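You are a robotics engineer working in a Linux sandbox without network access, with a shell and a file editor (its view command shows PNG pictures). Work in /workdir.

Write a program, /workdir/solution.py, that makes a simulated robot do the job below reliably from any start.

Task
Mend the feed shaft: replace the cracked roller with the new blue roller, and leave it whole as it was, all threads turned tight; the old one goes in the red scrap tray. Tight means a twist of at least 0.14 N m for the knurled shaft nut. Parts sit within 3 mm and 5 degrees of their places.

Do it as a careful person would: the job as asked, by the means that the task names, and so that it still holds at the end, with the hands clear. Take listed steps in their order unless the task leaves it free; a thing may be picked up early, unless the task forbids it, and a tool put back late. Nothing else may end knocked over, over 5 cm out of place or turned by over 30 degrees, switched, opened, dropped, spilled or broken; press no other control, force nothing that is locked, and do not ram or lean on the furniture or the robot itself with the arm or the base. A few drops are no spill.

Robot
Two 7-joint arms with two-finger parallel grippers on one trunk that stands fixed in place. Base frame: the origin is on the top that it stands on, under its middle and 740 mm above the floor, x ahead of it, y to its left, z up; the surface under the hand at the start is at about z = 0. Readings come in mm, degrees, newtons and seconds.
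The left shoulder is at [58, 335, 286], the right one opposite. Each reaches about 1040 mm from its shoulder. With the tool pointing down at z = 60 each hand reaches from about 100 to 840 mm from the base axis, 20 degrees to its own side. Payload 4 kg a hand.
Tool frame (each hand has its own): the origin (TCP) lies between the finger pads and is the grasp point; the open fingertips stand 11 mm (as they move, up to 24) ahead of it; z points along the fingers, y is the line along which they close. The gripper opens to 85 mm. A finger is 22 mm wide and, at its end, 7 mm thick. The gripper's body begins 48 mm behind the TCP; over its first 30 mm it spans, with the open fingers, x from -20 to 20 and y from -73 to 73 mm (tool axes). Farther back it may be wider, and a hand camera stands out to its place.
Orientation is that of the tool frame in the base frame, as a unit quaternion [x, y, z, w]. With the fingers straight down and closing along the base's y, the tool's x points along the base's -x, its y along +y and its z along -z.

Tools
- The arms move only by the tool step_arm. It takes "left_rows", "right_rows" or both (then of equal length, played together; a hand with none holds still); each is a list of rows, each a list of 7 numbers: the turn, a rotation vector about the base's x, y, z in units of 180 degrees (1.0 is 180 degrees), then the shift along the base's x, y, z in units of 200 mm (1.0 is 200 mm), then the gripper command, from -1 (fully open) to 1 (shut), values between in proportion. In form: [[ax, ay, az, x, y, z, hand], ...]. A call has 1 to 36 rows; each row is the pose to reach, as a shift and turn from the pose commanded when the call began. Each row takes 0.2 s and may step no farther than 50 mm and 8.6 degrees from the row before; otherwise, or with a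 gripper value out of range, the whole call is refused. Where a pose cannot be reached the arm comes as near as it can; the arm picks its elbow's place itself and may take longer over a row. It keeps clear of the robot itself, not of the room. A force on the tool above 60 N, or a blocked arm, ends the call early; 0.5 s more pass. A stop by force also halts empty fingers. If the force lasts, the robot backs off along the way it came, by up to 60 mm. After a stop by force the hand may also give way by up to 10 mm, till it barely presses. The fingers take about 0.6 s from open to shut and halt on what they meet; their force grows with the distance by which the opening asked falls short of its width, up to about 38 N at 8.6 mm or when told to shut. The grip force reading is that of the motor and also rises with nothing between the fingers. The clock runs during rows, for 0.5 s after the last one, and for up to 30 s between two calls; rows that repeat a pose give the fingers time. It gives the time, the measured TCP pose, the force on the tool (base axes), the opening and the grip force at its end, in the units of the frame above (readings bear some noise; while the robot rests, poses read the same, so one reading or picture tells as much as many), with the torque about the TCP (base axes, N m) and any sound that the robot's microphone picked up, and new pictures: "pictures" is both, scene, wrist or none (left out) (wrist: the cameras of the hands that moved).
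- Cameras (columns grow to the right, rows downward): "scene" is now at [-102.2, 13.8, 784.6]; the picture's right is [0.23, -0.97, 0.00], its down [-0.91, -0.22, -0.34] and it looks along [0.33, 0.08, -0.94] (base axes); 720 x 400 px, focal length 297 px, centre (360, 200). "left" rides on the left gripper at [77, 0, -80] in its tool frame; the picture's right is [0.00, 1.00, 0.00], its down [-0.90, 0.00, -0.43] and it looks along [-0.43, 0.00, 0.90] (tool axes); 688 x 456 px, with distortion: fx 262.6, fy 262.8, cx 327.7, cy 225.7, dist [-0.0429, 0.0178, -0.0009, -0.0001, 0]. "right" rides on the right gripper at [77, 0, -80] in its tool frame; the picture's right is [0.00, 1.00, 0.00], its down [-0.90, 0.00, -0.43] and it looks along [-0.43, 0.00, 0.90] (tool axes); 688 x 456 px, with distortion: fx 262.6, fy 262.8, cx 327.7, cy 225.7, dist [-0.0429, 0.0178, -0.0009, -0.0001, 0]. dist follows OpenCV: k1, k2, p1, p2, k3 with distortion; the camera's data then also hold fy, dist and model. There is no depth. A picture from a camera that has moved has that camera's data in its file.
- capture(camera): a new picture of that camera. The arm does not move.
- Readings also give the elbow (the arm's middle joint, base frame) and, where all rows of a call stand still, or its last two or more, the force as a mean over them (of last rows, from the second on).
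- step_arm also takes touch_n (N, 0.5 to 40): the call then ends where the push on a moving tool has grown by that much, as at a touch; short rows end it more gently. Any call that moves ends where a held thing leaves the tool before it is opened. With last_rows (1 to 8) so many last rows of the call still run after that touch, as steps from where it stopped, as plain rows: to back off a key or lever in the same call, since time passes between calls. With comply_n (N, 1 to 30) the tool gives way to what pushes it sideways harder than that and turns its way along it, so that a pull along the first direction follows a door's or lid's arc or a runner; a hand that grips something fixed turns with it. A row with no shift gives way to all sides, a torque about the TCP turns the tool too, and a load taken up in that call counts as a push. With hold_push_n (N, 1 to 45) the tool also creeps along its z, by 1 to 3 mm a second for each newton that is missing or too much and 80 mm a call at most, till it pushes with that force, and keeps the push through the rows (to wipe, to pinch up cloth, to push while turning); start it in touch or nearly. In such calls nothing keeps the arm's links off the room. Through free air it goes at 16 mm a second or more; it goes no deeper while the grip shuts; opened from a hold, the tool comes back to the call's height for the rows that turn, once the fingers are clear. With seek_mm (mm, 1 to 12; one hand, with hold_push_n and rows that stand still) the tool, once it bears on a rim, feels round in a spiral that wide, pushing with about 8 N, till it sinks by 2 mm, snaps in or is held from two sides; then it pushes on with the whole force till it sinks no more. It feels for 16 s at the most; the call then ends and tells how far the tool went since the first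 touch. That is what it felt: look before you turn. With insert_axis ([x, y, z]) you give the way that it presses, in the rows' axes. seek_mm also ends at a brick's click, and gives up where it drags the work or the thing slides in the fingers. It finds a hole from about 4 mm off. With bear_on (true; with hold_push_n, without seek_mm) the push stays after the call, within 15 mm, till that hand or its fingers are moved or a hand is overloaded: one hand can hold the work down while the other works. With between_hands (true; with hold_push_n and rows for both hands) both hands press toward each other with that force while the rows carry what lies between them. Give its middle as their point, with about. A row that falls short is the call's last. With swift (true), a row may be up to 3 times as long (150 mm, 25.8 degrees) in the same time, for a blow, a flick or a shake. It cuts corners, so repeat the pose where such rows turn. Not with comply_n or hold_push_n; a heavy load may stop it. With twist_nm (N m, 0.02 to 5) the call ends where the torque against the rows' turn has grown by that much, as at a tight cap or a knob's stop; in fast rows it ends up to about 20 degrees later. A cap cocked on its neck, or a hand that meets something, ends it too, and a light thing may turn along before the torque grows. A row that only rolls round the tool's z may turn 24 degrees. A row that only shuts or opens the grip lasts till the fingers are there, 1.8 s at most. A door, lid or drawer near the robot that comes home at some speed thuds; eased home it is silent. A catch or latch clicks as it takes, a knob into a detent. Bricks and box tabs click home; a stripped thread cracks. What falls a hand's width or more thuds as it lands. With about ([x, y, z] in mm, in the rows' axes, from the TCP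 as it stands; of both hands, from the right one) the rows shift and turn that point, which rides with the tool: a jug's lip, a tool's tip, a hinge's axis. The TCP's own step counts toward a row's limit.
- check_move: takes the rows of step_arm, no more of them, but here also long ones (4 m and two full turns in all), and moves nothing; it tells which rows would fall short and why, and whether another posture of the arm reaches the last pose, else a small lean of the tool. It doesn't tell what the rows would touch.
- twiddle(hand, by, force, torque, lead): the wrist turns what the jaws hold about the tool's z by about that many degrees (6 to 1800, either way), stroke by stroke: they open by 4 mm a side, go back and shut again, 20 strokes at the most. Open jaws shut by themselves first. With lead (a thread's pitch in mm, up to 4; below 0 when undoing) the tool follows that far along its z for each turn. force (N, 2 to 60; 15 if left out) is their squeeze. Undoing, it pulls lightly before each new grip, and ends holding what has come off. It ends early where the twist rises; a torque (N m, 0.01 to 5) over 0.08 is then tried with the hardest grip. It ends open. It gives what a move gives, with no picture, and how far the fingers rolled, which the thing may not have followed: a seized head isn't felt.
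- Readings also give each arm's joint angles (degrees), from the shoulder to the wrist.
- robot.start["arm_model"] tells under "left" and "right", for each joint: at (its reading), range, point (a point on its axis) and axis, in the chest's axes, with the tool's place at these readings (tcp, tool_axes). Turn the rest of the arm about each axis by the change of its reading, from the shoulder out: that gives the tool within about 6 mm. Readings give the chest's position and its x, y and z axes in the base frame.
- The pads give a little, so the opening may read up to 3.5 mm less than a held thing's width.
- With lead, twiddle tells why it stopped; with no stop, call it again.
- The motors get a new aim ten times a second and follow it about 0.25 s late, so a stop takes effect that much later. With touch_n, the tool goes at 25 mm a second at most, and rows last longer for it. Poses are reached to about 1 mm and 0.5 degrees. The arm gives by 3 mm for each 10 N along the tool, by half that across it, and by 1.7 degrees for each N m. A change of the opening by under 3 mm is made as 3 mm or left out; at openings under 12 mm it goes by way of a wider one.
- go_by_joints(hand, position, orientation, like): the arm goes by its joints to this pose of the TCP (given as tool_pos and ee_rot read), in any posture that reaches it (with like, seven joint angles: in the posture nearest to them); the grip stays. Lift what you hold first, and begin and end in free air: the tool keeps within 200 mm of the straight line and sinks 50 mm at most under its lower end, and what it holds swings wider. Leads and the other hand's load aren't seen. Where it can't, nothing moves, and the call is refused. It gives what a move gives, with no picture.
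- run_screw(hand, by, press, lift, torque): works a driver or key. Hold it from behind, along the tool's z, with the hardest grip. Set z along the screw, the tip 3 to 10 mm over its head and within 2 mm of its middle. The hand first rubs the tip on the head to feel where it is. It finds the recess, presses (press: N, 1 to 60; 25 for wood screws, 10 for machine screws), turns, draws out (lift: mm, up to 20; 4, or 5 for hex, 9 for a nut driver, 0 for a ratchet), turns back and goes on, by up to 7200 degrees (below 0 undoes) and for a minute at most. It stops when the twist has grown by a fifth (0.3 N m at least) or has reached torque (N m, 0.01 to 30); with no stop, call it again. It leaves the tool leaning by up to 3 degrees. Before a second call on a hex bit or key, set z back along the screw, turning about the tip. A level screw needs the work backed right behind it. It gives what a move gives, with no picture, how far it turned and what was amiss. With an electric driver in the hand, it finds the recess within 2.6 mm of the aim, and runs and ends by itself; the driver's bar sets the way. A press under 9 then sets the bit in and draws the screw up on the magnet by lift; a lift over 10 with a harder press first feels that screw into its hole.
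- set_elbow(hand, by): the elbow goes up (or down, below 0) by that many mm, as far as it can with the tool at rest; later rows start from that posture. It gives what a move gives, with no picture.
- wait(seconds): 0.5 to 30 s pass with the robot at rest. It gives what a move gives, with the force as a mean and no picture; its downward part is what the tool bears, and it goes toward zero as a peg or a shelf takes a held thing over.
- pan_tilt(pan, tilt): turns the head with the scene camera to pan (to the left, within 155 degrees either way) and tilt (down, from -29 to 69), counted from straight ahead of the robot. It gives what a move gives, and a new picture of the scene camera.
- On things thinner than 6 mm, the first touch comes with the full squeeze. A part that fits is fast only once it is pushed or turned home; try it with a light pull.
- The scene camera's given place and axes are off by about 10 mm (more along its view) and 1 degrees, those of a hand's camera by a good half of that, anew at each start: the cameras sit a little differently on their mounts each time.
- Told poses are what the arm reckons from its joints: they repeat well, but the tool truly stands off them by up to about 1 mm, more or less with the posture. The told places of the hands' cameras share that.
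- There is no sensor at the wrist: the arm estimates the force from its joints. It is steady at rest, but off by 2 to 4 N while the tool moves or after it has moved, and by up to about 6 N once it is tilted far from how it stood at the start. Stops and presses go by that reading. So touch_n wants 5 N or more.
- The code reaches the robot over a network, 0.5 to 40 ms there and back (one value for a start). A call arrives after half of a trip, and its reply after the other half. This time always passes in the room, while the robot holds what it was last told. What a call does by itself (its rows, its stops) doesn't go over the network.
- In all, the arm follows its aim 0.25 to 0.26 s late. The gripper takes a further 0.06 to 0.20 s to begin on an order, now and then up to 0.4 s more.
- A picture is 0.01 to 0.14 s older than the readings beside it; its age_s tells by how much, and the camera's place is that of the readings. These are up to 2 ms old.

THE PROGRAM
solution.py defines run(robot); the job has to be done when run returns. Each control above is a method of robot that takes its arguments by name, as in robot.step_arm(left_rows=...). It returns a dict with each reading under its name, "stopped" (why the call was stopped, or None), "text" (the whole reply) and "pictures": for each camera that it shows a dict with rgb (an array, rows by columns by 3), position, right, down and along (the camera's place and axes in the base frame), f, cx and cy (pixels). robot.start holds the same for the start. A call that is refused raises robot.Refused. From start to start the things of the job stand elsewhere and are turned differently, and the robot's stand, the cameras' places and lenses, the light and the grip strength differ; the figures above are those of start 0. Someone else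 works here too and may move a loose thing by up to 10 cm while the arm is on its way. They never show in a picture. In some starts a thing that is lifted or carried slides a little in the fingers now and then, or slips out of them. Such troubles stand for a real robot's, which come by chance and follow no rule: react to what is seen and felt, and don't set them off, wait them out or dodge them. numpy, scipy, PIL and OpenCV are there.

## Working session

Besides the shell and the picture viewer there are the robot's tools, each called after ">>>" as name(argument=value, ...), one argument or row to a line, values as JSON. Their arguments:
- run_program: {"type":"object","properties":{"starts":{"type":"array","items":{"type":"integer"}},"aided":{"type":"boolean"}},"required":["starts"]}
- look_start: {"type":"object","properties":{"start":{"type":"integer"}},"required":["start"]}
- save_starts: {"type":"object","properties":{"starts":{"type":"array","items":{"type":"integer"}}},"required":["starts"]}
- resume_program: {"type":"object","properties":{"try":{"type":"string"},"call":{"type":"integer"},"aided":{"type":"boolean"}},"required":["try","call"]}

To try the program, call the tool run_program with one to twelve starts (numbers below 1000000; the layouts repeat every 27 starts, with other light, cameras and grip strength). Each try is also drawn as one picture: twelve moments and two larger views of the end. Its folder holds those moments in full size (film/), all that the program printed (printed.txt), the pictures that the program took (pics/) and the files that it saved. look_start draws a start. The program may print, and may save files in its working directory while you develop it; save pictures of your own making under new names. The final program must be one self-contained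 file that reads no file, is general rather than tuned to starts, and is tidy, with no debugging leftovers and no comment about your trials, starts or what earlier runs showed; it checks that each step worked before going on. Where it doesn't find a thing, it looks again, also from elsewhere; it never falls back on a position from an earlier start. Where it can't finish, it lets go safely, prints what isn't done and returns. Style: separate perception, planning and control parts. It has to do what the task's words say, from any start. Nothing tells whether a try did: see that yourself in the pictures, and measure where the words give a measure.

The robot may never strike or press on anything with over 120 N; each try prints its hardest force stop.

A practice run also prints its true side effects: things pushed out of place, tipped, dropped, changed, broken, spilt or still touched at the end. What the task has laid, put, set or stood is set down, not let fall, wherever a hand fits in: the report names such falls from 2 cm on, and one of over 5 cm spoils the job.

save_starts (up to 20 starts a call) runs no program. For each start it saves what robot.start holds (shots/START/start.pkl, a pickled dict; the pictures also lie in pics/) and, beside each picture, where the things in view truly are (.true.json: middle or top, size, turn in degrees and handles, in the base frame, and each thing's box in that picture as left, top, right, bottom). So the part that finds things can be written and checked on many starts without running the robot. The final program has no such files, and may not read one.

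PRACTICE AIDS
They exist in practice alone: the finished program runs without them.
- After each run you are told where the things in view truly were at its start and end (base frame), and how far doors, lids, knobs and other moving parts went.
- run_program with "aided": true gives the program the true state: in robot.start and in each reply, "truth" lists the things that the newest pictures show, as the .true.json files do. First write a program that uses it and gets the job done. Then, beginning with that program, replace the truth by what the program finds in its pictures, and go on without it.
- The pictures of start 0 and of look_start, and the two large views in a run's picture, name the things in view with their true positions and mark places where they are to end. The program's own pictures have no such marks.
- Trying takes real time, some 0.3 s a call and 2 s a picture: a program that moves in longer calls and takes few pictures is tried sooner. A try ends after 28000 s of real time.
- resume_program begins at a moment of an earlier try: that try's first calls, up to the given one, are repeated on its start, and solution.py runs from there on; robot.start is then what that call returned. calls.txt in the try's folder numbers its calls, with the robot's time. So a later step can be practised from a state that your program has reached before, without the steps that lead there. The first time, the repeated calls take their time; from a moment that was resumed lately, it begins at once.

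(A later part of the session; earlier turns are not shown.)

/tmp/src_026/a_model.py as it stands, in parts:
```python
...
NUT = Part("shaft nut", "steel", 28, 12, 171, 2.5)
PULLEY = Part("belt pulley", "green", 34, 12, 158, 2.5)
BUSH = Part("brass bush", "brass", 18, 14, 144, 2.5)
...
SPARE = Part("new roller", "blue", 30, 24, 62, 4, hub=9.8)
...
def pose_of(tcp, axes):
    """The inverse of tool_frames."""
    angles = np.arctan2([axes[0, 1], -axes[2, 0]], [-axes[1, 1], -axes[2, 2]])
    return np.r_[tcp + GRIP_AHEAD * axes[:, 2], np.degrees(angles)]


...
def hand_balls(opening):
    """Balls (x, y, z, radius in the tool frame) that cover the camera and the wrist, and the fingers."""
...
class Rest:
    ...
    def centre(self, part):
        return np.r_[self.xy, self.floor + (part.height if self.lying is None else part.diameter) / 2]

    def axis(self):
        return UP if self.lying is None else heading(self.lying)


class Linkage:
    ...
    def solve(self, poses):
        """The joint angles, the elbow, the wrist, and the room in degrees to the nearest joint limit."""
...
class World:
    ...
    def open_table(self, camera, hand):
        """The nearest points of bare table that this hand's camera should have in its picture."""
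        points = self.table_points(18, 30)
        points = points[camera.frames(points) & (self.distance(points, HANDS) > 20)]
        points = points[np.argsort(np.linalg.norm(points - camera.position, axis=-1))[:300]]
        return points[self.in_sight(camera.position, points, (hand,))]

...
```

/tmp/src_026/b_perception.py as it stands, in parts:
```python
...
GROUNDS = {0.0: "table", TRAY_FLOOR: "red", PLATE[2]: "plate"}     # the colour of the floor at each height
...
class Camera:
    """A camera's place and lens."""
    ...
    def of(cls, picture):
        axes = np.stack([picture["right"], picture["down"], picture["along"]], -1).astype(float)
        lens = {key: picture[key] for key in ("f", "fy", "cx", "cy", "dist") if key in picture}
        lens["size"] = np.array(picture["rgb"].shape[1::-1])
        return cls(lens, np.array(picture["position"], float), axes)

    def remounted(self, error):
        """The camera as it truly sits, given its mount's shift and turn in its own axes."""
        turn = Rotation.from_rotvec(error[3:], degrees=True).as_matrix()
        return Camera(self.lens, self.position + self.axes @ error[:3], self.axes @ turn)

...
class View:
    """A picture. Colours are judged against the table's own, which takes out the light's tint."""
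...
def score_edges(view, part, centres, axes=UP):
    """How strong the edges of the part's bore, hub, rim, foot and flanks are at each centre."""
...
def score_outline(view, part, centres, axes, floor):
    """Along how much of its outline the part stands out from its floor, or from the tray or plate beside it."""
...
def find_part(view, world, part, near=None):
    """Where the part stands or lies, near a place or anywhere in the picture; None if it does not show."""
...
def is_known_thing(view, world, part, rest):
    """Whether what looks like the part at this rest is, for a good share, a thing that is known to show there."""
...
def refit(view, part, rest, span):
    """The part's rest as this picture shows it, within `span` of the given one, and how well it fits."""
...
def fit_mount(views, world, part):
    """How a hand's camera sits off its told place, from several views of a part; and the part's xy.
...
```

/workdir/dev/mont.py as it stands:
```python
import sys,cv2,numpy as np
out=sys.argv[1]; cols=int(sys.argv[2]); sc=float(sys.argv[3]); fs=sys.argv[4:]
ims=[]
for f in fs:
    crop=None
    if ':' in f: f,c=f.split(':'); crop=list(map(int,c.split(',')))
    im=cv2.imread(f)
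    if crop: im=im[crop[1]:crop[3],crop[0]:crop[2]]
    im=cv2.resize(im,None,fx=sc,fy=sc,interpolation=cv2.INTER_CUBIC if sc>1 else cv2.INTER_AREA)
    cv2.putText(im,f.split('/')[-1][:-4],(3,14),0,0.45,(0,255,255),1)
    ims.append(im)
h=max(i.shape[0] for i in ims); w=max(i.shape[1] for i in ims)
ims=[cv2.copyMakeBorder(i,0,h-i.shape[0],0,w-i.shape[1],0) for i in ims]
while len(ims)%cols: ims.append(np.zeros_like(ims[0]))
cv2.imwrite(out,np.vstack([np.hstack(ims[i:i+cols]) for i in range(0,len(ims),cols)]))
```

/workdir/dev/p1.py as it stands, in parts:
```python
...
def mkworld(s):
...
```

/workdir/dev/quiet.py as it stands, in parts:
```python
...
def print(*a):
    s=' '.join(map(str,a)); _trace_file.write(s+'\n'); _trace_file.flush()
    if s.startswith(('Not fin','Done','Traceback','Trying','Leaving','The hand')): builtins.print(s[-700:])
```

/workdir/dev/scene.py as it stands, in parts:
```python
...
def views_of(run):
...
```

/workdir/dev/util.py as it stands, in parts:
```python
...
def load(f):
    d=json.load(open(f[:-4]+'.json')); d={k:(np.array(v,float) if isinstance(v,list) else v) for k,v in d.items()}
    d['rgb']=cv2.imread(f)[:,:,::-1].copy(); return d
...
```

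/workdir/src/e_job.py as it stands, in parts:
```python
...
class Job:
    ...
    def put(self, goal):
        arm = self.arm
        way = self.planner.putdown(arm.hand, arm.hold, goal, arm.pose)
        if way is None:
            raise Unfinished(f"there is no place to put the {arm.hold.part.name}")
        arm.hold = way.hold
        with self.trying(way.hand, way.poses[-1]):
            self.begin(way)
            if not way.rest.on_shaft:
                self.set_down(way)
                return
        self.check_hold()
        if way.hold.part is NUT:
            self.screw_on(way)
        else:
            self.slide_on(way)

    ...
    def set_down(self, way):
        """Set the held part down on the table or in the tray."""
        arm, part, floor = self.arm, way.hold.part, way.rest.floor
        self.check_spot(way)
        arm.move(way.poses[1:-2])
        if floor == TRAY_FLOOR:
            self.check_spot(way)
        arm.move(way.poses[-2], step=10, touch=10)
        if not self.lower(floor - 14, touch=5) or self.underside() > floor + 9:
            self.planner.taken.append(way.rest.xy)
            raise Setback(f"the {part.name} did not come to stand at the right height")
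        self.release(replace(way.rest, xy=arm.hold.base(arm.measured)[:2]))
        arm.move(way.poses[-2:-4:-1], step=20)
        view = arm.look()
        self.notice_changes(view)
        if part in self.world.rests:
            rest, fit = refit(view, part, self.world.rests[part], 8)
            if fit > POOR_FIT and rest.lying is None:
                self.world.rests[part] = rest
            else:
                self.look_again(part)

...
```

```bash
cd /workdir && cat src/d_control.py; cat runs/028_start324/printed.txt | head -60; ls runs/028_start324; cat dev/scene.py dev/t7.py dev/tail.py dev/drop.py dev/drop2.py
```

```text
# ======================================================================================
# Control: one arm's moves, grip and camera
# ======================================================================================

ROW_TURN, ROW_ROLL = 7.2, 21.0      # degrees in one row: any turn, and a pure roll of the wrist
CALL_ROWS = 30


class Setback(Exception):
    """A step did not work out, but can be tried again."""


class Slip(Setback):
    """The held part has left the fingers."""


class Unfinished(Exception):
    """The job cannot be finished."""


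class Arm:
    """Moves a hand through poses, keeping track of the pose that the robot was last told."""

    def __init__(self, robot, hand, world):
        self.robot, self.hand, self.world = robot, hand, world
        self.opening = 85.0     # as told; 0 is shut
        self.hold = None
        self.mount = None       # the error of its camera's mount, once measured
        self._note(robot.start)
        self._adopt_reading()
        camera = Camera.of(robot.start["pictures"][hand])
        self._camera = Camera(camera.lens, (camera.position - self.tcp) @ self.axes, self.axes.T @ camera.axes)

    @property
    def pose(self):
        """The pose as told."""
        return self.world.linkages[self.hand].unwound(pose_of(self.tcp, self.axes), self._reading("joint angles")[6])

    @property
    def measured(self):
        """The pose as read."""
        pose = pose_of(self.read_tcp, self.read_axes)
        pose[3] = self.pose[3] + wrap(pose[3] - self.pose[3])
        return pose

    @property
    def twist(self):
        """The torque on the hand about the vertical, in N m."""
        return self._reading("moment")[2]

    @property
    def wrist_is_flipped(self):
        joints = self._reading("joint angles")
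        return joints[5] < 0 or abs(joints[4]) > FOREARM_ROLL

    def move(self, poses, step=40.0, touch=None):
        """Go straight through the poses, `step` a row. Tells whether a touch of that force ended it."""
        path = [self.pose]
        for pose in np.reshape(poses, (-1, 5)):
            change = pose - path[-1]
            count = max(np.linalg.norm(change[:3]) / step, np.linalg.norm(change[3:]) / ROW_TURN, 1)
            path += list(between(path[-1], pose, int(np.ceil(count))))
        path = np.array(path[1:] + path[-1:] * (step > 10))
        for first in range(0, len(path), CALL_ROWS):
            start = self.tcp
            if self._play(*tool_frames(path[first:first + CALL_ROWS]), **({"touch_n": touch} if touch else {})):
                if touch is None:
                    raise Setback(f"the {self.hand} arm was stopped on its way")
                if np.linalg.norm((path[-1] - path[0])[:2]) < 0.1 and np.linalg.norm((self.tcp - start)[:2]) < 4:
                    self.tcp, self.axes = np.r_[tool_frames(path[-1])[0][:2], self.tcp[2]], tool_frames(path[-1])[1]
                return True
        if np.linalg.norm(self.read_tcp - self.tcp) > 12:
            self._adopt_reading()
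            raise Setback(f"the {self.hand} arm fell short")
        return False

    def shift(self, by, step, touch=None):
        return self.move(self.pose + np.r_[by, 0, 0], step, touch)

    def settle(self, pose):
        """Go to a pose in free air, and make up for what the readings say is missing."""
        self.move(pose, step=15)
        for _ in range(2):
            if np.linalg.norm((self.measured - pose)[:2]) > 0.8:
                self._adopt_reading()
                self.move(pose, step=5)

    def resync(self):
        """In free air: take the readings as the pose told, if the two have drifted apart."""
        error = np.abs(self.measured - self.pose)
        if error[:3].max() > 1.6 or error[3:].max() > 1.2 or abs(self.read_axes[2, 1] - self.axes[2, 1]) > 0.02:
            self._adopt_reading()

    def jaws(self, opening):
        self.opening = opening
        self._play(self.tcp[None], self.axes[None])

    def roll(self, by, rise, opening):
        """Set the jaws, then roll the wrist, rising a little."""
        share = np.linspace(0, 1, int(np.ceil(abs(by) / ROW_ROLL)) + 1)[int(opening == self.opening):, None]
        self.opening, up = opening, -self.axes[:, 2]
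        axes = Rotation.from_rotvec(share * by * up, degrees=True).as_matrix() @ self.axes
        if self._play(self.tcp + share * rise * up, axes):
            raise Setback(f"the {self.hand} wrist was stopped")

    def seek(self, width):
        """Feel round, pressing down. Tells whether the held part sank; if not, the hand has to be lifted clear."""
        height = self.read_tcp[2]
        stopped = self._play(np.tile(self.tcp, (3, 1)), np.tile(self.axes, (3, 1, 1)),
                             hold_push_n=8, seek_mm=width, insert_axis=[0, 0, -1])
        self._adopt_reading()
        return stopped or self.read_tcp[2] < height - 20

    def wobble(self):
        """Rock the held part about its underside while pressing lightly, to work it over an edge."""
        phase = np.radians(45 * np.arange(17))
        turns = np.stack([1.5 * np.cos(phase), 1.5 * np.sin(phase), 6 * np.sin(phase / 2)], -1)
        turns = Rotation.from_rotvec(np.vstack([turns, np.zeros(3)]), degrees=True).as_matrix()
        pivot = self.hold.base(self.pose)
        self._play(pivot + turns @ (self.tcp - pivot) - 2.5 * UP, turns @ self.axes)

    def raise_elbow(self):
        """Bring the elbow back up to where the planner reckons it to be, if it has sunk far."""
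        sunk = self.world.linkages[self.hand].solve(self.pose)[1][2] - self._reading("elbow")[2]
        if sunk > 120:
            with suppress(self.robot.Refused):
                self._note(self.robot.set_elbow(hand=self.hand, by=float(sunk)))

    def right_wrist(self, pose):
        """Rise to the height of this pose, and go there by the joints, with the wrist bent the usual way."""
        self.move(np.r_[self.pose[:2], pose[2], self.pose[3:]])
        tcp, axes = tool_frames(pose)
        like = self._reading("joint angles")[:4].tolist() + [0, 90, 0]
        try:
            self._note(self.robot.go_by_joints(hand=self.hand, position=tcp.tolist(), like=like,
                                               orientation=Rotation.from_matrix(axes).as_quat().tolist()))
        except self.robot.Refused:
            raise Setback(f"the {self.hand} wrist cannot be turned over") from None
        self._adopt_reading()

    def can_follow(self, poses):
        """Whether the robot reckons that the hand can go through these poses."""
        path = [self.pose]
        for pose in poses:
            path += list(between(path[-1], pose, int(np.linalg.norm((pose - path[-1])[3:]) / 45) + 1))
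        reply = self.robot.check_move(**{f"{self.hand}_rows": self._rows(*tool_frames(path[1:]))})
        return "would fall short" not in reply["text"]

    def camera_at(self, pose):
        tcp, axes = tool_frames(pose)
        return Camera(self._camera.lens, tcp + axes @ self._camera.position, axes @ self._camera.axes)

    def look(self, at_held=False):
        """A view from the hand's camera. A held part counts as being in the way, unless the look is meant for it."""
        picture = self.robot.capture(camera=self.hand)["pictures"][self.hand]
        camera = Camera.of(picture) if self.mount is None else Camera.of(picture).remounted(self.mount)
        balls = hand_balls(self.width)[1]
        balls[:, :3] = self.read_tcp + balls[:, :3] @ self.read_axes.T
        if self.hold and not at_held:
            balls = np.vstack([balls, self.hold.ball(self.measured)])
        return View(picture, camera, self.world.open_table(camera, self.hand), balls)

    def _reading(self, name):
        return np.array(self._reply[f"{self.hand}_{name}"], float)

    def _note(self, reply):
        self._reply = reply
        self.read_tcp = self._reading("tool_pos")
        self.read_axes = Rotation.from_quat(self._reading("ee_rot")).as_matrix()
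        self.width = float(self._reading("grip_width"))
        self.world.arms[self.hand] = (self._reading("elbow"), self.read_tcp, self.read_axes)

    def _adopt_reading(self):
        self.tcp, self.axes = self.read_tcp, self.read_axes

    def _rows(self, tcps, axes):
        turns = Rotation.from_matrix(axes @ self.axes.T).as_rotvec(degrees=True)
        for i in range(1, len(turns)):
            if np.linalg.norm(turns[i] - turns[i - 1]) > 180:
                turns[i] -= 360 * unit(turns[i])
        return np.c_[turns / 180, (tcps - self.tcp) / 200, np.full(len(tcps), 1 - 2 * self.opening / 85)].tolist()

    def _play(self, tcps, axes, **options):
        """One call of step_arm. Tells whether it was stopped early."""
        self._note(self.robot.step_arm(**{f"{self.hand}_rows": self._rows(tcps, axes)}, **options))
        self.tcp, self.axes = tcps[-1], axes[-1]
        stopped = self._reply["stopped"]
        if stopped:
            self._adopt_reading()
        if self.hold and (not self.hold.fits(self.width) or "left the tool" in (stopped or "")):
            part, self.hold = self.hold.part, None
            self.world.last_seen[part] = self.measured[:2]
            raise Slip(f"the {part.name} has slipped from the fingers")
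        return bool(stopped)
Trying again: the brass bush has slipped from the fingers.
Trying again: the brass bush has missed the shaft.
Trying again: the brass bush has slid in the fingers.
Trying again: the brass bush has slid in the fingers.
Trying again: the brass bush has slid in the fingers.
Trying again: the brass bush has missed the shaft.
Trying again: the brass bush has slid in the fingers.
Trying again: the brass bush has missed the shaft.
Trying again: the brass bush has missed the shaft.
Trying again: the brass bush has missed the shaft.
Trying again: the brass bush has missed the shaft.
Trying again: the brass bush has slid in the fingers.
Trying again: the brass bush has missed the shaft.
Not finished: the brass bush could not be brought to the shaft.
Left to do: brass bush to the shaft, belt pulley to the shaft, shaft nut to the shaft.
calls.txt
film
film.png
pics
printed.txt
solution.py
# rebuilds world + views of an aided run from its log
exec(open('/workdir/dev/p1.py').read().split("if __name__")[0])
import re
def views_of(run):
    s=int(run.split('start')[1]); L=util.runlog(run); txt=open(run+('/trace.txt' if os.path.exists(run+'/trace.txt') else '/printed.txt')).read()
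    mounts={}
    w=mkworld(s%27)[1]
    last=None; cal=[(int(m[1]),np.array(eval(m[2]))) for m in re.finditer(r'\[(\d+) \d+s\] calibrate (\[.*?\])',txt)]
    for n,m in cal: mounts[L[n]['kw']['camera']]=m
    for n,e in L.items():
        r=e['reply']
        if 'right_tool_pos' in r: last=r
        if e['call']!='capture' or e['kw']['camera'] not in mounts or 'truth' not in r: continue
        h=e['kw']['camera']; p=util.load(e['files'][h]); cam=Camera.of(p).remounted(mounts[h]); w.rests={}; T=[]
        for side in HANDS: w.arms[side]=(np.array(last[side+'_elbow']),np.array(last[side+'_tool_pos']),Rotation.from_quat(last[side+'_ee_rot']).as_matrix())
        for t in r['truth']:
            if t['name']=='red scrap tray': w.tray=np.array([*t['centre'][:2],t['yaw']])
            if t['name'] in NAMES:
                q=NAMES[t['name']]; c=np.array(t['centre'])
                if q is ROLLER and ROLLER in w.rests: q=SPARE
                lying=None if t['tilt']<30 or t['tilt']>150 else 0.
                rest=Rest(c[:2],c[2]-(q.height if lying is None else q.diameter)/2,lying,bool(c[2]>50 and np.linalg.norm(c[:2]-w.shaft[:2])<5))
                if c[2]<35 or rest.on_shaft: w.rests[q]=rest
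        v=View(p,cam,w.open_table(cam,h),fingers_of(last,h)); v.pic=p; v.rep=last; v.hand=h; v.truth=r['truth']
        yield n,e,v,w
exec(open('/workdir/dev/scene.py').read())
step=int(sys.argv[1]); res=[]
for run in sys.argv[2:]:
    for k,(n,e,v,w) in enumerate(views_of(run)):
        if k%step or '_tighten' in e['stack'] and k%(4*step): continue
        for q in STACK:
            r0=w.rests.get(q); loose=r0 is not None and not r0.on_shaft
            if q is ROLLER and SPARE in w.rests and not w.rests[SPARE].on_shaft and not loose: q=SPARE; r0=w.rests[q]; loose=True
            for mode in (['true','decoy'] if loose else ['decoy']):
                key=q if mode=='true' else replace(q,name='ghost')
                t0=time.time(); r=find_part(v,w,key); dt=time.time()-t0
                sc=None
                if r: c=r.centre(q)[None]; sc=[score_colours(v,q,c,r.axis())[0],score_outline(v,q,c,r.axis(),r.floor)[0],score_edges(v,q,c,r.axis())[0]]
                crop=None
                if r:
                    im=v.pic['rgb'].copy(); drawpart(im,v,q,r.centre(q),r.axis()); u,vv=v.camera.project(r.centre(q)).astype(int); im=cv2.copyMakeBorder(im,50,50,50,50,0)
                    crop=cv2.resize(im[vv:vv+100,u:u+100],(160,160)) if 0<=u<688 and 0<=vv<456 else np.zeros((160,160,3),np.uint8)
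                    cv2.putText(crop,f'{run[-2:]}:{n} {q.name[-6:]}',(2,12),0,.42,(255,255,0),1); cv2.putText(crop,'%.2f %.2f %.2f'%tuple(sc),(2,155),0,.42,(255,255,0),1)
                    r.crop=crop
                if mode=='true':
                    vis=in_view(v,w,r0.centre(q)+circle(q.diameter/2,0,count=6),(q,'tray')).all(); d=np.linalg.norm(r0.centre(q)-v.camera.position)
                    ok=r is not None and np.linalg.norm(r.xy-r0.xy)<6 and (r.lying is None)==(r0.lying is None)
                    if vis or ok: res.append((run[-2:],n,q.name,'ok' if ok else 'miss' if r is None else 'wrong',d,sc,dt,r))
                    elif r: res.append((run[-2:],n,q.name,'false',0,sc,dt,r))
                elif r: res.append((run[-2:],n,q.name,'false',0,sc,dt,r))
for q in STACK+(SPARE,):
    for kind in ('ok','miss','wrong','false'):
        R=[x for x in res if x[2]==q.name and x[3]==kind]
        if not R: continue
        S=np.array([x[5] for x in R if x[5]])
        print(q.name,kind,len(R),*([f'p5 {np.percentile(S,5,axis=0)} med {np.median(S,0)}'] if kind=='ok' else []),'' if kind=='ok' else ' '.join(f"{x[0]}:{x[1]}@{x[4]:.0f}"+(f"{np.round(x[5],2).tolist()}{'L' if x[7].lying is not None else ''}{'' if x[7].floor==0 else 'f%d'%x[7].floor}" if x[5] else '') for x in sorted(R,key=lambda x:-(x[5] or [0,0])[1])[:7]))
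print('max time',max(x[6] for x in res))

F=sorted([x for x in res if x[3] in('false','wrong')],key=lambda x:-x[5][1]-x[5][0]/2); seen=set(); ims=[]
for x in F:
    if (x[0],x[1],x[2]) not in seen: seen.add((x[0],x[1],x[2])); ims.append(x[7].crop)
if ims: sheet(ims[:48],8)


# ---- development only ----
import json, traceback, time
np.set_printoptions(suppress=True, linewidth=200, precision=1)
class Log:
    def __init__(s,robot): s.r=robot; s.start=robot.start; s.Refused=robot.Refused; s.n=0; s.t=0; s.f=open('log.jsonl','w'); s.truth={}
    def __getattr__(s,name):
        fn=getattr(s.r,name)
        def call(**kw):
            s.n+=1; r=fn(**kw); s.t=r.get('t',s.t); s.last=r
            s.f.write(json.dumps(dict(n=s.n,call=name,kw=kw,reply={k:v for k,v in r.items() if k!='pictures'},pics=list(r.get('pictures',{})),stack=[f.name for f in traceback.extract_stack()[-8:-1]]),default=lambda o:np.asarray(o).tolist())+'\n'); s.f.flush()
            if r.get('heard'): print('   heard',s.n,r['heard'])
            if name=='check_move' and 'would fall short' in r['text']: print('   check',s.n,r['text'][:400].replace('\n',' / '))
            return r
        return call
def _trace(cls,name,fmt):
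    fn=getattr(cls,name)
    def wrapped(self,*a,**k):
        r=fn(self,*a,**k); print(f'[{self.robot.n} {self.robot.t:.0f}s] {name}',fmt(self,r,*a)); return r
    setattr(cls,name,wrapped)
_w=lambda s:f'shaft {s.world.shaft} tray {s.world.tray} leaf {s.world.leaflet} table {s.world.table} spare {s.world.rests.get(SPARE)} hand {s.arm.hand}'
_trace(Job,'survey',lambda s,r:_w(s)); _trace(Job,'measure_shaft',lambda s,r:_w(s))
_trace(Job,'calibrate',lambda s,r,*a:f'{s.arm.mount.round(2).tolist()} {r[1]} views {len(r[0])}')
_trace(Job,'begin',lambda s,r,way,*a:f'{way.hand} {way.hold.part.name} {way.poses[-1]} stroke {way.stroke} q {s.arm._reading("joint angles").round()}')
_trace(Job,'grasp',lambda s,r,way:f'w {s.arm.width} out {s.arm.hold.out:.1f} below {s.arm.hold.below:.1f} ({way.hold.below:.1f}) ref {s.gripped_at}')
_trace(Job,'meet_shaft',lambda s,r,*a:f'{s.underside():.1f}')
_trace(Job,'search',lambda s,r,p:f'{p.name} {s.world.rests[p]}')
_trace(Job,'relocate',lambda s,r,v,p:f'{p.name} {s.world.rests.get(p)}')
_trace(Arm,'seek',lambda s,r,w:f'{w} {r} -> {s.hold.base(s.measured)}')
_trace(Job,'tighten',lambda s,r,w:f'{r:.2f} az {s.arm.pose[3]-w.azimuth-w.stroke:.1f}')
def _tr(cls,name,fmt):
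    fn=getattr(cls,name)
    def wrapped(self,*a,**k):
        r=fn(self,*a,**k); print(f'   {name}',fmt(self,r,*a)); return r
    setattr(cls,name,wrapped)
_tr(Arm,'wobble',lambda s,r:f'{s.hold.base(s.measured)}')
def _tf(name):
    fn=globals()[name]
    def wrapped(*a,**k):
        r=fn(*a,**k); print(f'   {name}',r); return r
    globals()[name]=wrapped
_tf('fit_held'); _tf('find_on_shaft')
_trace(Job,'deliver',lambda s,r,p,g:f'DONE {p.name} {s.world.rests[p]}')
_release=Job.release
def _rel(self,rest): print(f'   release at {self.arm.hold.base(self.arm.measured)} F {self.arm._reading("wrist_force")}'); _release(self,rest)
Job.release=_rel
_run=run
def run(robot):
    t0=time.time(); robot=Log(robot)
    try: _run(robot)
    except Exception: print(traceback.format_exc())
    print('end',robot.n,robot.t,'real',round(time.time()-t0))


# ---- development only: open the jaws at a chance moment of a carry, to practise the recovery ----
_play0=Arm._play
_rng=None
def _play(self,tcps,axes,**options):
    global _rng
    if _rng is None: _rng=np.random.default_rng(int(abs(self.robot.start['left_tool_pos'][0]*100+self.robot.start['pictures']['scene']['rgb'].mean()*1000)))
    if self.hold and not options and len(tcps)>1 and self.opening==0 and np.abs(tcps[-1]-self.tcp).max()>8 and DROPS[0]<DROPS[1]:
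        hit=np.flatnonzero(_rng.random(len(tcps))<1/110)
        if len(hit):
            k=hit[0]; rows=self._rows(tcps,axes); rows=(rows+rows[-1:]*3)[:k+3]
            for r in rows[k:]: r[6]=1-2*(self.hold.width+9)/85
            DROPS[0]+=1
            self._note(self.robot.step_arm(**{f'{self.hand}_rows':rows})); self._adopt_reading()
            print(f'[{self.robot.n}] ### DROP {self.hold.part.name} at {self.measured}')
            return _play0(self,self.tcp[None],self.axes[None])
    return _play0(self,tcps,axes,**options)
DROPS=[0,3]
Arm._play=_play


# ---- development only: let parts topple beside the tray, the plate or the leaflet, to practise cramped picks ----
_put0=Job.put; _done=set(); _rng2=[]
def _put(self,goal):
    arm,w=self.arm,self.world; part=arm.hold.part
    if not _rng2: _rng2.append(np.random.default_rng(int(abs(w.shaft[0]*1000))))
    rng=_rng2[0]
    if goal!='table' or part in _done or part is NUT or rng.random()<0.25: _done.add(part); return _put0(self,goal)
    _done.add(part)
    for _ in range(40):
        kind=rng.choice(['tray','tray','plate','leaf'])
        if kind=='tray': p=placed(w.tray,outline(TRAY,part.diameter/2-4,TRAY[2]))
        elif kind=='plate': p=placed(w.shaft,outline(PLATE,part.diameter/2+(1 if part is PULLEY else -3),PLATE[2]+12))
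        else: p=placed(w.leaflet,grid(np.linspace(-150,150,9),-LEAFLET[1]-part.diameter/2+6,25))
        p=p[rng.integers(len(p))]
        ways=self.planner.approaches(arm.hand,arm.hold,Rest(p[:2],p[2]+6))
        if ways: break
    else: return _put0(self,goal)
    way=min(ways,key=lambda way:way.cost+abs(way.azimuth-arm.pose[3])/90)
    self.begin(way); arm.move(way.poses[1:-2]); arm.move(way.poses[-2:],step=10,touch=10)
    print(f'[{self.robot.n}] ### DROP {part.name} {kind} at {arm.measured}')
    arm.jaws(part.diameter+14)
Job.put=_put
```

```bash
cd /workdir && ls runs/028_start324/pics | grep png | sed -n 40,80p | tr '\n' ' '; sed -n 325,350p runs/028_start324/calls.txt | cut -c1-200; cat dev/p1.py | head -50; cat dev/util.py | head -60
```

```text
297_right.png 299_right.png 305_right.png 320_right.png 323_right.png 325_right.png 332_right.png 335_right.png 338_right.png 343_right.png 346_right.png 349_right.png 354_right.png 372_right.png 379_right.png 385_right.png 389_right.png 391_right.png 396_right.png 401_right.png 408_right.png 414_right.png 418_right.png 421_right.png 426_right.png 431_right.png 438_right.png 444_right.png 447_right.png 451_right.png 456_right.png 461_right.png 468_right.png 474_right.png 477_right.png 480_right.png 486_right.png 496_right.png 503_right.png 510_right.png 513_right.png 325 487.0 s check_move
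326 490.4 s step_arm
327 490.4 s check_move
328 490.4 s capture
329 492.1 s step_arm
330 494.1 s step_arm
331 496.0 s step_arm
332 497.1 s step_arm
333 498.0 s step_arm
334 499.3 s step_arm
335 499.3 s capture
336 501.7 s step_arm
337 501.9 s check_move
338 503.2 s step_arm
339 503.2 s check_move
340 504.9 s step_arm
341 504.9 s capture
342 505.9 s step_arm
343 508.7 s step_arm
344 508.7 s capture
345 509.8 s step_arm
346 509.9 s capture
347 512.8 s step_arm
348 513.0 s check_move
349 514.5 s step_arm
350 514.5 s check_move
# offline planner check on the true layouts
exec(open('/workdir/dev/ld.py').read())
def mkworld(s):
    st=start(s); L=layout(s); w=World({h:Linkage(st,h) for h in HANDS})
    w.shaft,w.tray,w.leaflet=L['shaft'],L['tray'],L['leaflet']; y=L['shaft'][2]
    w.table=np.r_[placed(L['shaft'],np.array([[0,122.,0]]))[0][:2],y]
    if s==18: w.table=np.array([285,-190,-46.])
    if s==19: w.table=np.array([208,-50,-48.])
    w.rests={p:w.on_shaft(p.seat) for p in STACK}; w.rests[SPARE]=Rest(L['spare'][:2]); poses={}
    for h in HANDS:
        R=Rotation.from_quat(st[h+'_ee_rot']).as_matrix(); t=np.array(st[h+'_tool_pos']); w.arms[h]=(np.array(st[h+'_elbow']),t,R)
        poses[h]=w.linkages[h].unwound(pose_of(t,R),st[h+'_joint angles'][6])
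    return st,w,poses
if __name__=='__main__':
  for s in map(int,sys.argv[1:]):
    t0=time.time(); st,w,poses=mkworld(s); P=Planner(w); hand=P.first_hand(); out=[]
    def setpose(h,p):
        poses[h]=p; t,R=tool_frames(p); w.arms[h]=(w.linkages[h].solve(p)[1],t,R)
    def go(way,op):
        h=way.hand; o=other(h); sweep=[way.poses[-1]+[0,0,0,k*way.stroke,0] for k in (-1,1) if way.stroke]
        for c in P.retreats(o,poses[o],np.vstack([between(poses[h],way.poses[0],5),way.poses,*sweep])):
            r=P.route(o,poses[o],c,85)
            if r: out.append(f'[park {o} {c.round()} legs{len(r)}]'); setpose(o,c); break
        r=P.route(h,poses[h],way.poses[0],op); setpose(h,way.poses[0])
        return f"{h[0]}{way.azimuth:.0f}/{way.hold.tilt:.0f} r{P.room_along(way):.0f}"+(f' ±{way.stroke:.0f}' if way.stroke else '')+(' NOROUTE' if r is None else ' via' if len(r)>1 else '')
    for part,goal in STEPS:
        for k in range(3):
            way=P.pickup(part,goal,hand,{h:poses[h][3] for h in HANDS})
            if way is None: out.append(part.name+' NOPICK'); break
            hand=way.hand; a=go(way,way.hold.opening); del w.rests[part]
            put=P.putdown(hand,way.hold,goal,poses[hand])
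            if put is None: out.append(part.name+' NOPUT'); break
            b=go(put,part.diameter); w.rests[part]=put.rest
            out.append(f"{part.name.split()[-1][:3]}:{a}>{b}"+('' if put.rest.on_shaft or put.rest.floor else f'@{put.rest.xy.round()}'))
            if goal=='table' or put.rest.on_shaft or put.rest.floor: break
    print(s,f'{time.time()-t0:.0f}s',' | '.join(out))
import json,cv2,numpy as np,pickle
def load(f):
    d=json.load(open(f[:-4]+'.json')); d={k:(np.array(v,float) if isinstance(v,list) else v) for k,v in d.items()}
    d['rgb']=cv2.imread(f)[:,:,::-1].copy(); return d
def proj(c,P):
    P=np.asarray(P,float)-c['position']; z=P@c['along']; x=P@c['right']/z; y=P@c['down']/z
    if 'dist' in c:
        k1,k2,p1,p2,k3=c['dist']; r=x*x+y*y; g=1+k1*r+k2*r*r
        x,y=x*g+2*p1*x*y+p2*(r+2*x*x), y*g+p1*(r+2*y*y)+2*p2*x*y
    return np.stack([c['f']*x+c['cx'],c.get('fy',c['f'])*y+c['cy']],-1)
def ray(c,u,v):
    K=np.array([[c['f'],0,c['cx']],[0,c.get('fy',c['f']),c['cy']],[0,0,1]])
    x,y=cv2.undistortPoints(np.array([[[u,v]]],float),K,np.array(c.get('dist',np.zeros(5))))[0,0]
    d=c['along']+x*c['right']+y*c['down']; return d/np.linalg.norm(d)
def onz(c,u,v,z=0):
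    d=ray(c,u,v); return c['position']+d*(z-c['position'][2])/d[2]
def tri(obs):
    A=np.zeros((3,3));b=np.zeros(3)
    for c,u,v in obs:
        d=ray(c,u,v);M=np.eye(3)-np.outer(d,d);A+=M;b+=M@c['position']
    return np.linalg.solve(A,b)
def ortho(c,x0=-300,x1=800,y0=-900,y1=900,res=3,z=0):
    X,Y=np.meshgrid(np.arange(x1,x0,-res),np.arange(y1,y0,-res),indexing='ij')
    uv=proj(c,np.stack([X,Y,np.full_like(X,z)],-1)).astype(np.float32)
    return cv2.remap(c['rgb'],uv[...,0],uv[...,1],cv2.INTER_LINEAR)
import glob,os
def runlog(run):
    L=[json.loads(l) for l in open(run+'/log.jsonl')]
    files={c:sorted(f for f in glob.glob(f'{run}/pics/*_{c}.png') if not os.path.basename(f).startswith('000_')) for c in ('left','right','scene')}
    for c in files: files[c].sort(key=lambda f:int(os.path.basename(f).split('_')[0]))
    for e in L: e['files']={c:files[c].pop(0) for c in e['pics'] if files[c]}
    return {e['n']:e for e in L}
```

```bash
cd /workdir && P=runs/028_start324/pics; python3 dev/mont.py /tmp/m.png 3 0.8 $P/323_right.png $P/325_right.png $P/332_right.png $P/335_right.png $P/338_right.png $P/343_right.png; ls $P | grep png | sed -n 1,16p | tr '\n' ' '; cat dev/ld.py
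```

```text
000_left.png 000_right.png 000_scene.png 001_scene.png 002_scene.png 003_scene.png 008_right.png 012_right.png 015_right.png 018_right.png 024_right.png 027_right.png 092_right.png 100_right.png 114_right.png 122_right.png import sys,pickle,glob,json,time,os
sys.path.insert(0,'/workdir/dev')
import util
_src=''.join(open(f).read() for f in sorted(glob.glob('/workdir/src/[a-e]_*.py')))
open('/tmp/all.py','w').write(_src); exec(compile(_src,'/tmp/all.py','exec'))
np.set_printoptions(suppress=True,linewidth=220,precision=2)
def start(s): return pickle.load(open(f'/workdir/shots/{s}/start.pkl','rb'))
def layout(s):
    th={}
    for c in ['scene','left','right']:
        for t in json.load(open(f'/workdir/shots/{s}/pics/000_{c}.true.json'))['things']:
            th[(t['name'],tuple(t.get('centre',t.get('top'))))]=t
    L=list(th.values()); g=lambda n:[t for t in L if t['name']==n]; pl=lambda t:np.array([*t.get('centre',t.get('top'))[:2],t['yaw']])
    return dict(shaft=pl(g('knurled shaft nut')[0]),leaflet=pl(g('leaflet')[0]),tray=pl(g('feed scrap')[0]),spare=pl([t for t in g('blue roller') if t['centre'][2]<20][0]))
def draw(im,cam,P,col,closed=True):
    cv2.polylines(im,[(cam.project(np.array(P,float))*16).astype(np.int32)],closed,col,1,cv2.LINE_AA,4)
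def rect(h,z): return np.array([[-h[0],-h[1],z],[h[0],-h[1],z],[h[0],h[1],z],[-h[0],h[1],z]],float)
def dense(P):
    return np.vstack([np.linspace(a,b,12) for a,b in zip(P,np.roll(P,-1,0))])
def drawworld(im,cam,w):
    if w.table is not None: draw(im,cam,dense(placed(w.table,rect(TABLE,0))),(0,255,255))
    if w.shaft is None: return
    draw(im,cam,dense(placed(w.shaft,rect(PLATE,8))),(255,255,0)); draw(im,cam,placed(w.shaft,circle(14,183)),(255,0,255)); draw(im,cam,dense(placed(w.tray,rect(TRAY,30))),(0,255,0))
    L=rect(LEAFLET,0); L[2:,2]=265; L[2:,1]=LEAFLET_LEAN-LEAFLET[1]; draw(im,cam,dense(placed(w.leaflet,L)),(255,0,0))
def sheet(ims,cols,out='/workdir/pics/m.png',sc=1):
    ims=list(ims)
    while len(ims)%cols: ims.append(np.zeros_like(ims[0]))
    cv2.imwrite(out,cv2.resize(np.vstack([np.hstack(ims[i:i+cols]) for i in range(0,len(ims),cols)])[:,:,::-1],None,fx=sc,fy=sc,interpolation=cv2.INTER_AREA if sc<1 else cv2.INTER_CUBIC))

NAMES={'knurled shaft nut':NUT,'belt pulley':PULLEY,'brass bush':BUSH,'blue roller':ROLLER,'long spacer':SPACER,'cracked roller':CRACKED}
def fingers_of(rep,hand):
    R=Rotation.from_quat(rep[hand+'_ee_rot']).as_matrix(); b=hand_balls(rep[hand+'_grip_width'])[1]
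    return np.c_[rep[hand+'_tool_pos']+b[:,:3]@R.T,b[:,3]]
def drawpart(im,v,part,c,axis=UP,col=(255,0,255)):
    for P,cl in ((circle(part.diameter/2,part.height/2,count=40),True),(circle(BORE,part.height/2),True),(circle(part.diameter/2,-part.height/2,-80,80),False)):
        draw(im,v.camera,part_points(v,np.array(c,float)[None],axis,P)[0],col,cl)
```

View /tmp/m.png

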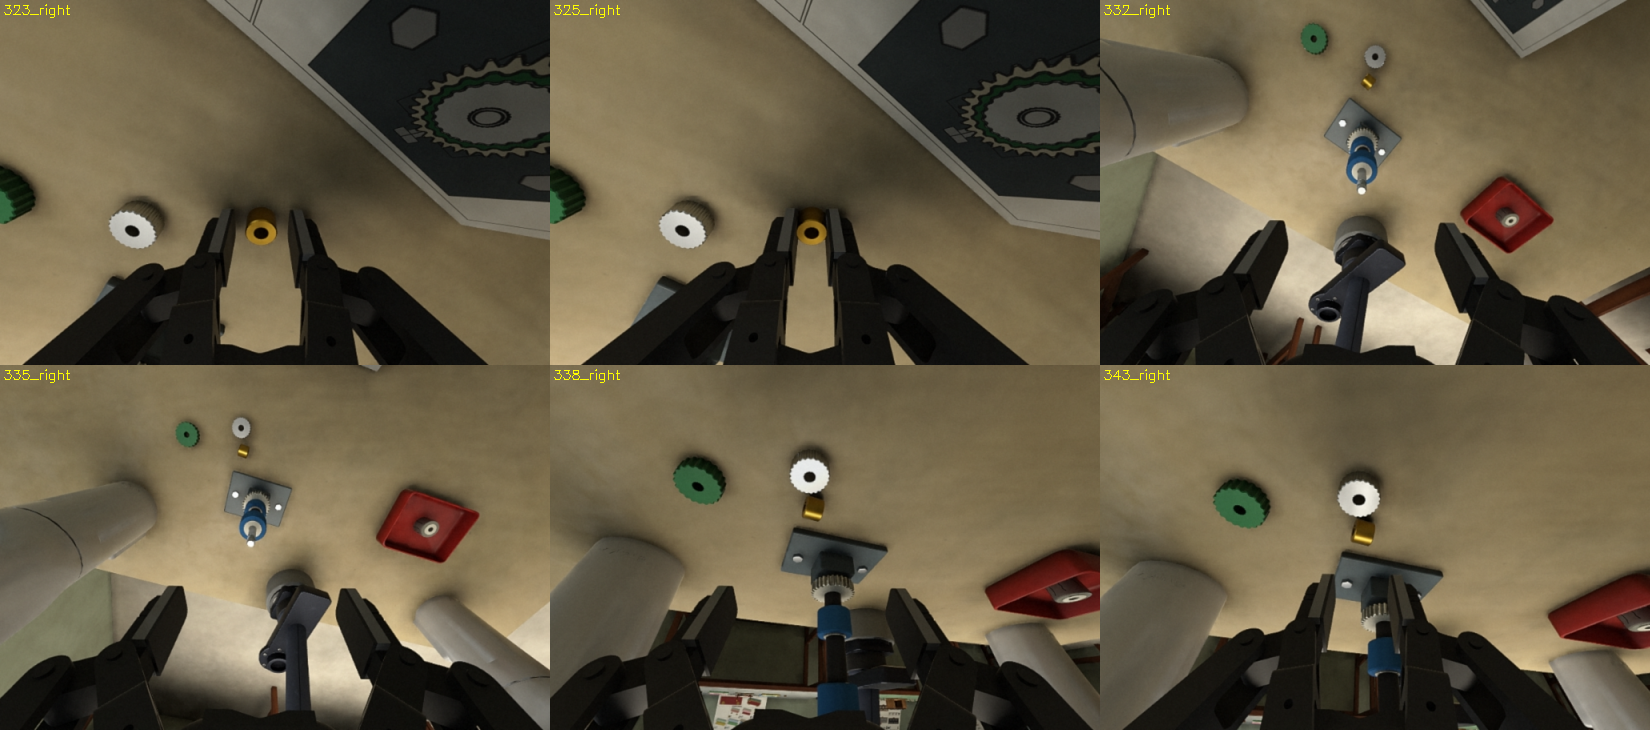

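```bash
cd /workdir && cat runs/028_start324/pics/338_right.json; cat > dev/u1.py <<'EOF'
# views of an unaided run, with the mount fitted from its calibration pictures
exec(open('/workdir/dev/p1.py').read().split("if __name__")[0])
def rawview(f,w,hand,mount=None,width=85):
    p=util.load(f); cam=Camera.of(p)
    R0=np.array([[0,-.90,-.43],[1,0,0],[0,-.43,.90]]); R0/=np.linalg.norm(R0,axis=0)
    R=cam.axes@R0.T; tcp=cam.position-R@[77,0,-80]
    b=hand_balls(width)[1]; balls=np.c_[tcp+b[:,:3]@R.T,b[:,3]]
    w.arms[hand]=(w.linkages[hand].solve(pose_of(tcp,R))[1],tcp,R)
    if mount is not None: cam=cam.remounted(mount)
    v=View(p,cam,w.open_table(cam,hand),balls); v.pic=p
    return v
def setup(run,hand):
    s=int(run.split('start')[1]); w=mkworld(s%27)[1]
    fs=sorted(f for f in glob.glob(f'{run}/pics/*_{hand}.png') if '/000_' not in f)
    V=[rawview(f,w,hand) for f in fs[1:6]]
    return w,fit_mount(V,w,NUT)[0]
if __name__=='__main__':
    run='runs/028_start324'; w,m=setup(run,'right'); print(m)
    for q in (NUT,PULLEY,BUSH,SPARE): del w.rests[q]
    v=rawview(run+'/pics/335_right.png',w,'right',m)
    for q in (NUT,PULLEY): w.rests[q]=find_part(v,w,q); print(w.rests[q])
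    ims=[]
    for n,wd in ((332,85),(335,85),(338,85),(343,32),(346,32),(385,32),(389,32),(414,32),(418,32)):
        v=rawview(f'{run}/pics/{n}_right.png',w,'right',m,wd); r=find_part(v,w,BUSH); print(n,r)
        if r is None: continue
        for ly in [None,*range(0,180,30)]:
            r2,fit=refit(v,BUSH,replace(r,lying=ly),4); c=r2.centre(BUSH)[None]
            print('    ',r2.xy,r2.lying,'%.2f %.2f %.2f'%(fit,score_outline(v,BUSH,c,r2.axis(),0.)[0],score_edges(v,BUSH,c,r2.axis())[0]),is_known_thing(v,w,BUSH,r2))
EOF
python3 dev/u1.py
```

```text
{"position": [319.6, 210.7, 138.5], "right": [0.3441, -0.939, 0.0007], "down": [-0.597, -0.2181, 0.772], "along": [-0.7247, -0.266, -0.6356], "f": 262.6, "cx": 327.7, "cy": 225.7, "fy": 262.8, "dist": [-0.0429, 0.0178, -0.0009, -0.0001, 0], "model": "radial", "age_s": 0.023}[ 0.26  1.   -1.2   0.21 -0.04 -0.52]
Rest(xy=array([244.56, 184.84]), floor=np.float64(0.0), lying=None, on_shaft=False)
Rest(xy=array([208.48, 257.81]), floor=np.float64(0.0), lying=None, on_shaft=False)
332 Rest(xy=array([215.76, 170.55]), floor=np.float64(0.0), lying=np.float64(89.0), on_shaft=False)
     [215.59 171.33] None 0.93 0.99 1.05 False
     [219.42 172.55] 2.0 0.97 0.67 1.45 False
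     [220.75 173.57] 29.0 0.95 0.33 1.25 False
     [214.28 169.27] 59.0 0.96 0.63 0.92 False
     [215.71 170.63] 89.0 0.90 0.96 1.18 False
     [218.16 168.26] 132.0 0.97 0.56 1.09 False
     [220.92 170.15] 156.0 0.96 0.42 1.22 False
335 Rest(xy=array([216.32, 172.08]), floor=np.float64(0.0), lying=np.float64(90.0), on_shaft=False)
     [215.34 173.62] None 0.96 0.95 1.19 False
     [217.88 171.56] 3.0 0.86 0.88 1.10 False
     [220.53 174.12] 28.0 0.95 0.42 1.31 False
     [216.6  172.87] 72.0 0.84 0.92 1.22 False
     [216.15 172.  ] 89.0 0.94 1.00 1.31 False
     [215.31 173.06] 108.0 0.92 0.94 1.19 False
     [209.38 172.21] 162.0 0.92 0.32 1.31 False
338 Rest(xy=array([215.89, 172.28]), floor=np.float64(0.0), lying=None, on_shaft=False)
     [215.89 172.28] None 0.97 0.75 1.21 False
     [220.71 172.56] 6.0 0.79 0.58 1.15 False
     [220.71 173.06] 18.0 0.82 0.56 1.12 False
     [216.98 173.48] 72.0 0.87 0.60 0.98 False
     [217.76 172.7 ] 93.0 0.81 0.82 1.21 False
     [217.51 171.11] 114.0 0.71 0.82 1.22 False
     [220.38 172.72] 138.0 0.72 0.58 1.15 False
343 Rest(xy=array([217.85, 172.78]), floor=np.float64(0.0), lying=np.float64(94.0), on_shaft=False)
     [215.95 172.42] None 0.97 0.76 1.24 False
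     [217.93 172.64] 12.0 0.93 0.77 1.03 False
     [220.77 173.53] 22.0 0.81 0.59 1.11 False
     [217.29 173.43] 72.0 0.88 0.63 1.02 False
     [217.85 172.76] 94.0 0.91 0.83 1.24 False
     [218.27 171.39] 114.0 0.67 0.78 1.22 False
     [219.21 172.39] 143.0 0.76 0.62 1.04 False
346 None
385 Rest(xy=array([279.43, 113.96]), floor=np.float64(0.0), lying=np.float64(23.0), on_shaft=False)
     [280.19 111.17] None 0.95 0.86 0.88 False
     [279.62 113.79] 12.0 0.92 1.00 1.19 False
     [279.49 113.88] 23.0 0.89 0.97 1.34 False
     [280.07 114.8 ] 48.0 0.79 0.87 0.85 False
     [279.46 113.62] 102.0 0.87 0.98 0.88 False
     [279.74 114.1 ] 111.0 0.89 0.97 0.91 False
     [279.01 115.16] 138.0 0.85 0.76 0.86 False
389 None
414 Rest(xy=array([282.42, 251.08]), floor=np.float64(0.0), lying=np.float64(18.0), on_shaft=False)
     [282.62 250.85] None 0.95 0.99 0.92 False
     [282.39 251.28] 12.0 0.91 1.00 1.22 False
     [282.76 251.14] 24.0 0.90 0.99 1.30 False
     [282.84 251.95] 48.0 0.78 0.94 0.90 False
     [282.62 252.12] 102.0 0.90 0.99 0.99 False
     [282.37 252.14] 109.0 0.86 1.00 0.99 False
     [282.2  252.14] 138.0 0.87 0.81 0.88 False
418 None
```

```bash
cd /workdir && ls -d runs/*/ | wc -l; ls runs/*/log.jsonl | tr '\n' ' ' | sed 's#runs/##g; s#/log.jsonl##g'; cat > dev/t12.py <<'EOF'
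# upright against lying, in the close views
exec(open('/workdir/dev/scene.py').read())
res=[]
for run in sys.argv[2:]:
  try:
    for n,e,v,w in views_of(run):
        st=e['stack']
        if not('aim' in st or ('set_down' in st and 'check_spot' not in st)): continue
        tcp=np.array(v.rep[v.hand+'_tool_pos'])
        c=[(np.linalg.norm(r.xy-tcp[:2]),q,r) for q,r in w.rests.items() if not r.on_shaft]
        if not c: continue
        d,q,r=min(c,key=lambda x:x[0])
        if d>60: continue
        r.floor=min(GROUNDS,key=lambda f:abs(f-r.floor)); S=[]; t0=time.time()
        for ly in [None,*range(0,180,20)]:
            r2,fit=refit(v,q,replace(r,lying=ly),5); cc=r2.centre(q)[None]
            S.append((fit,score_outline(v,q,cc,r2.axis(),r.floor)[0],score_edges(v,q,cc,r2.axis())[0]))
        pose=pose_of(tcp,Rotation.from_quat(v.rep[v.hand+'_ee_rot']).as_matrix())
        res.append((run,n,q.name,r.lying is not None,pose[2]-r.floor,pose[4],np.array(S),time.time()-t0))
  except Exception as ex: print(run,repr(ex))
pickle.dump(res,open(sys.argv[1],'wb'))
EOF
(timeout 560 python3 dev/t12.py /tmp/t12a.pkl runs/018_* runs/023_* &  timeout 560 python3 dev/t12.py /tmp/t12b.pkl runs/019_* runs/020_* runs/021_* runs/022_* runs/024_*; wait)
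```

```text
128
005_start0 006_start0 006_start27 006_start54 007_start0 008_start0 009_start81 009_start86 009_start99 012_start109 012_start110 012_start111 012_start112 012_start114 012_start115 012_start116 012_start117 012_start118 012_start119 012_start120 012_start127 013_start115 014_start135 014_start136 014_start138 014_start140 014_start143 014_start145 014_start147 014_start150 014_start153 014_start155 014_start157 014_start160 015_start153 015_start154 015_start155 015_start180 015_start181 015_start182 015_start183 015_start184 015_start185 015_start186 015_start187 015_start188 016_start150 018_start189 018_start190 018_start192 018_start200 018_start201 018_start204 018_start207 018_start208 018_start209 018_start210 018_start212 018_start214 019_start217 019_start218 019_start221 019_start223 019_start227 019_start229 019_start236 019_start240 020_start219 020_start221 020_start222 020_start224 020_start228 020_start233 020_start238 020_start240 023_start190 023_start221 023_start222 023_start241 023_start245 023_start250 023_start256 023_start262 runs/021_start221 FileNotFoundError(2, 'No such file or directory')
runs/022_start221 FileNotFoundError(2, 'No such file or directory')
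runs/024_start241 FileNotFoundError(2, 'No such file or directory')
```

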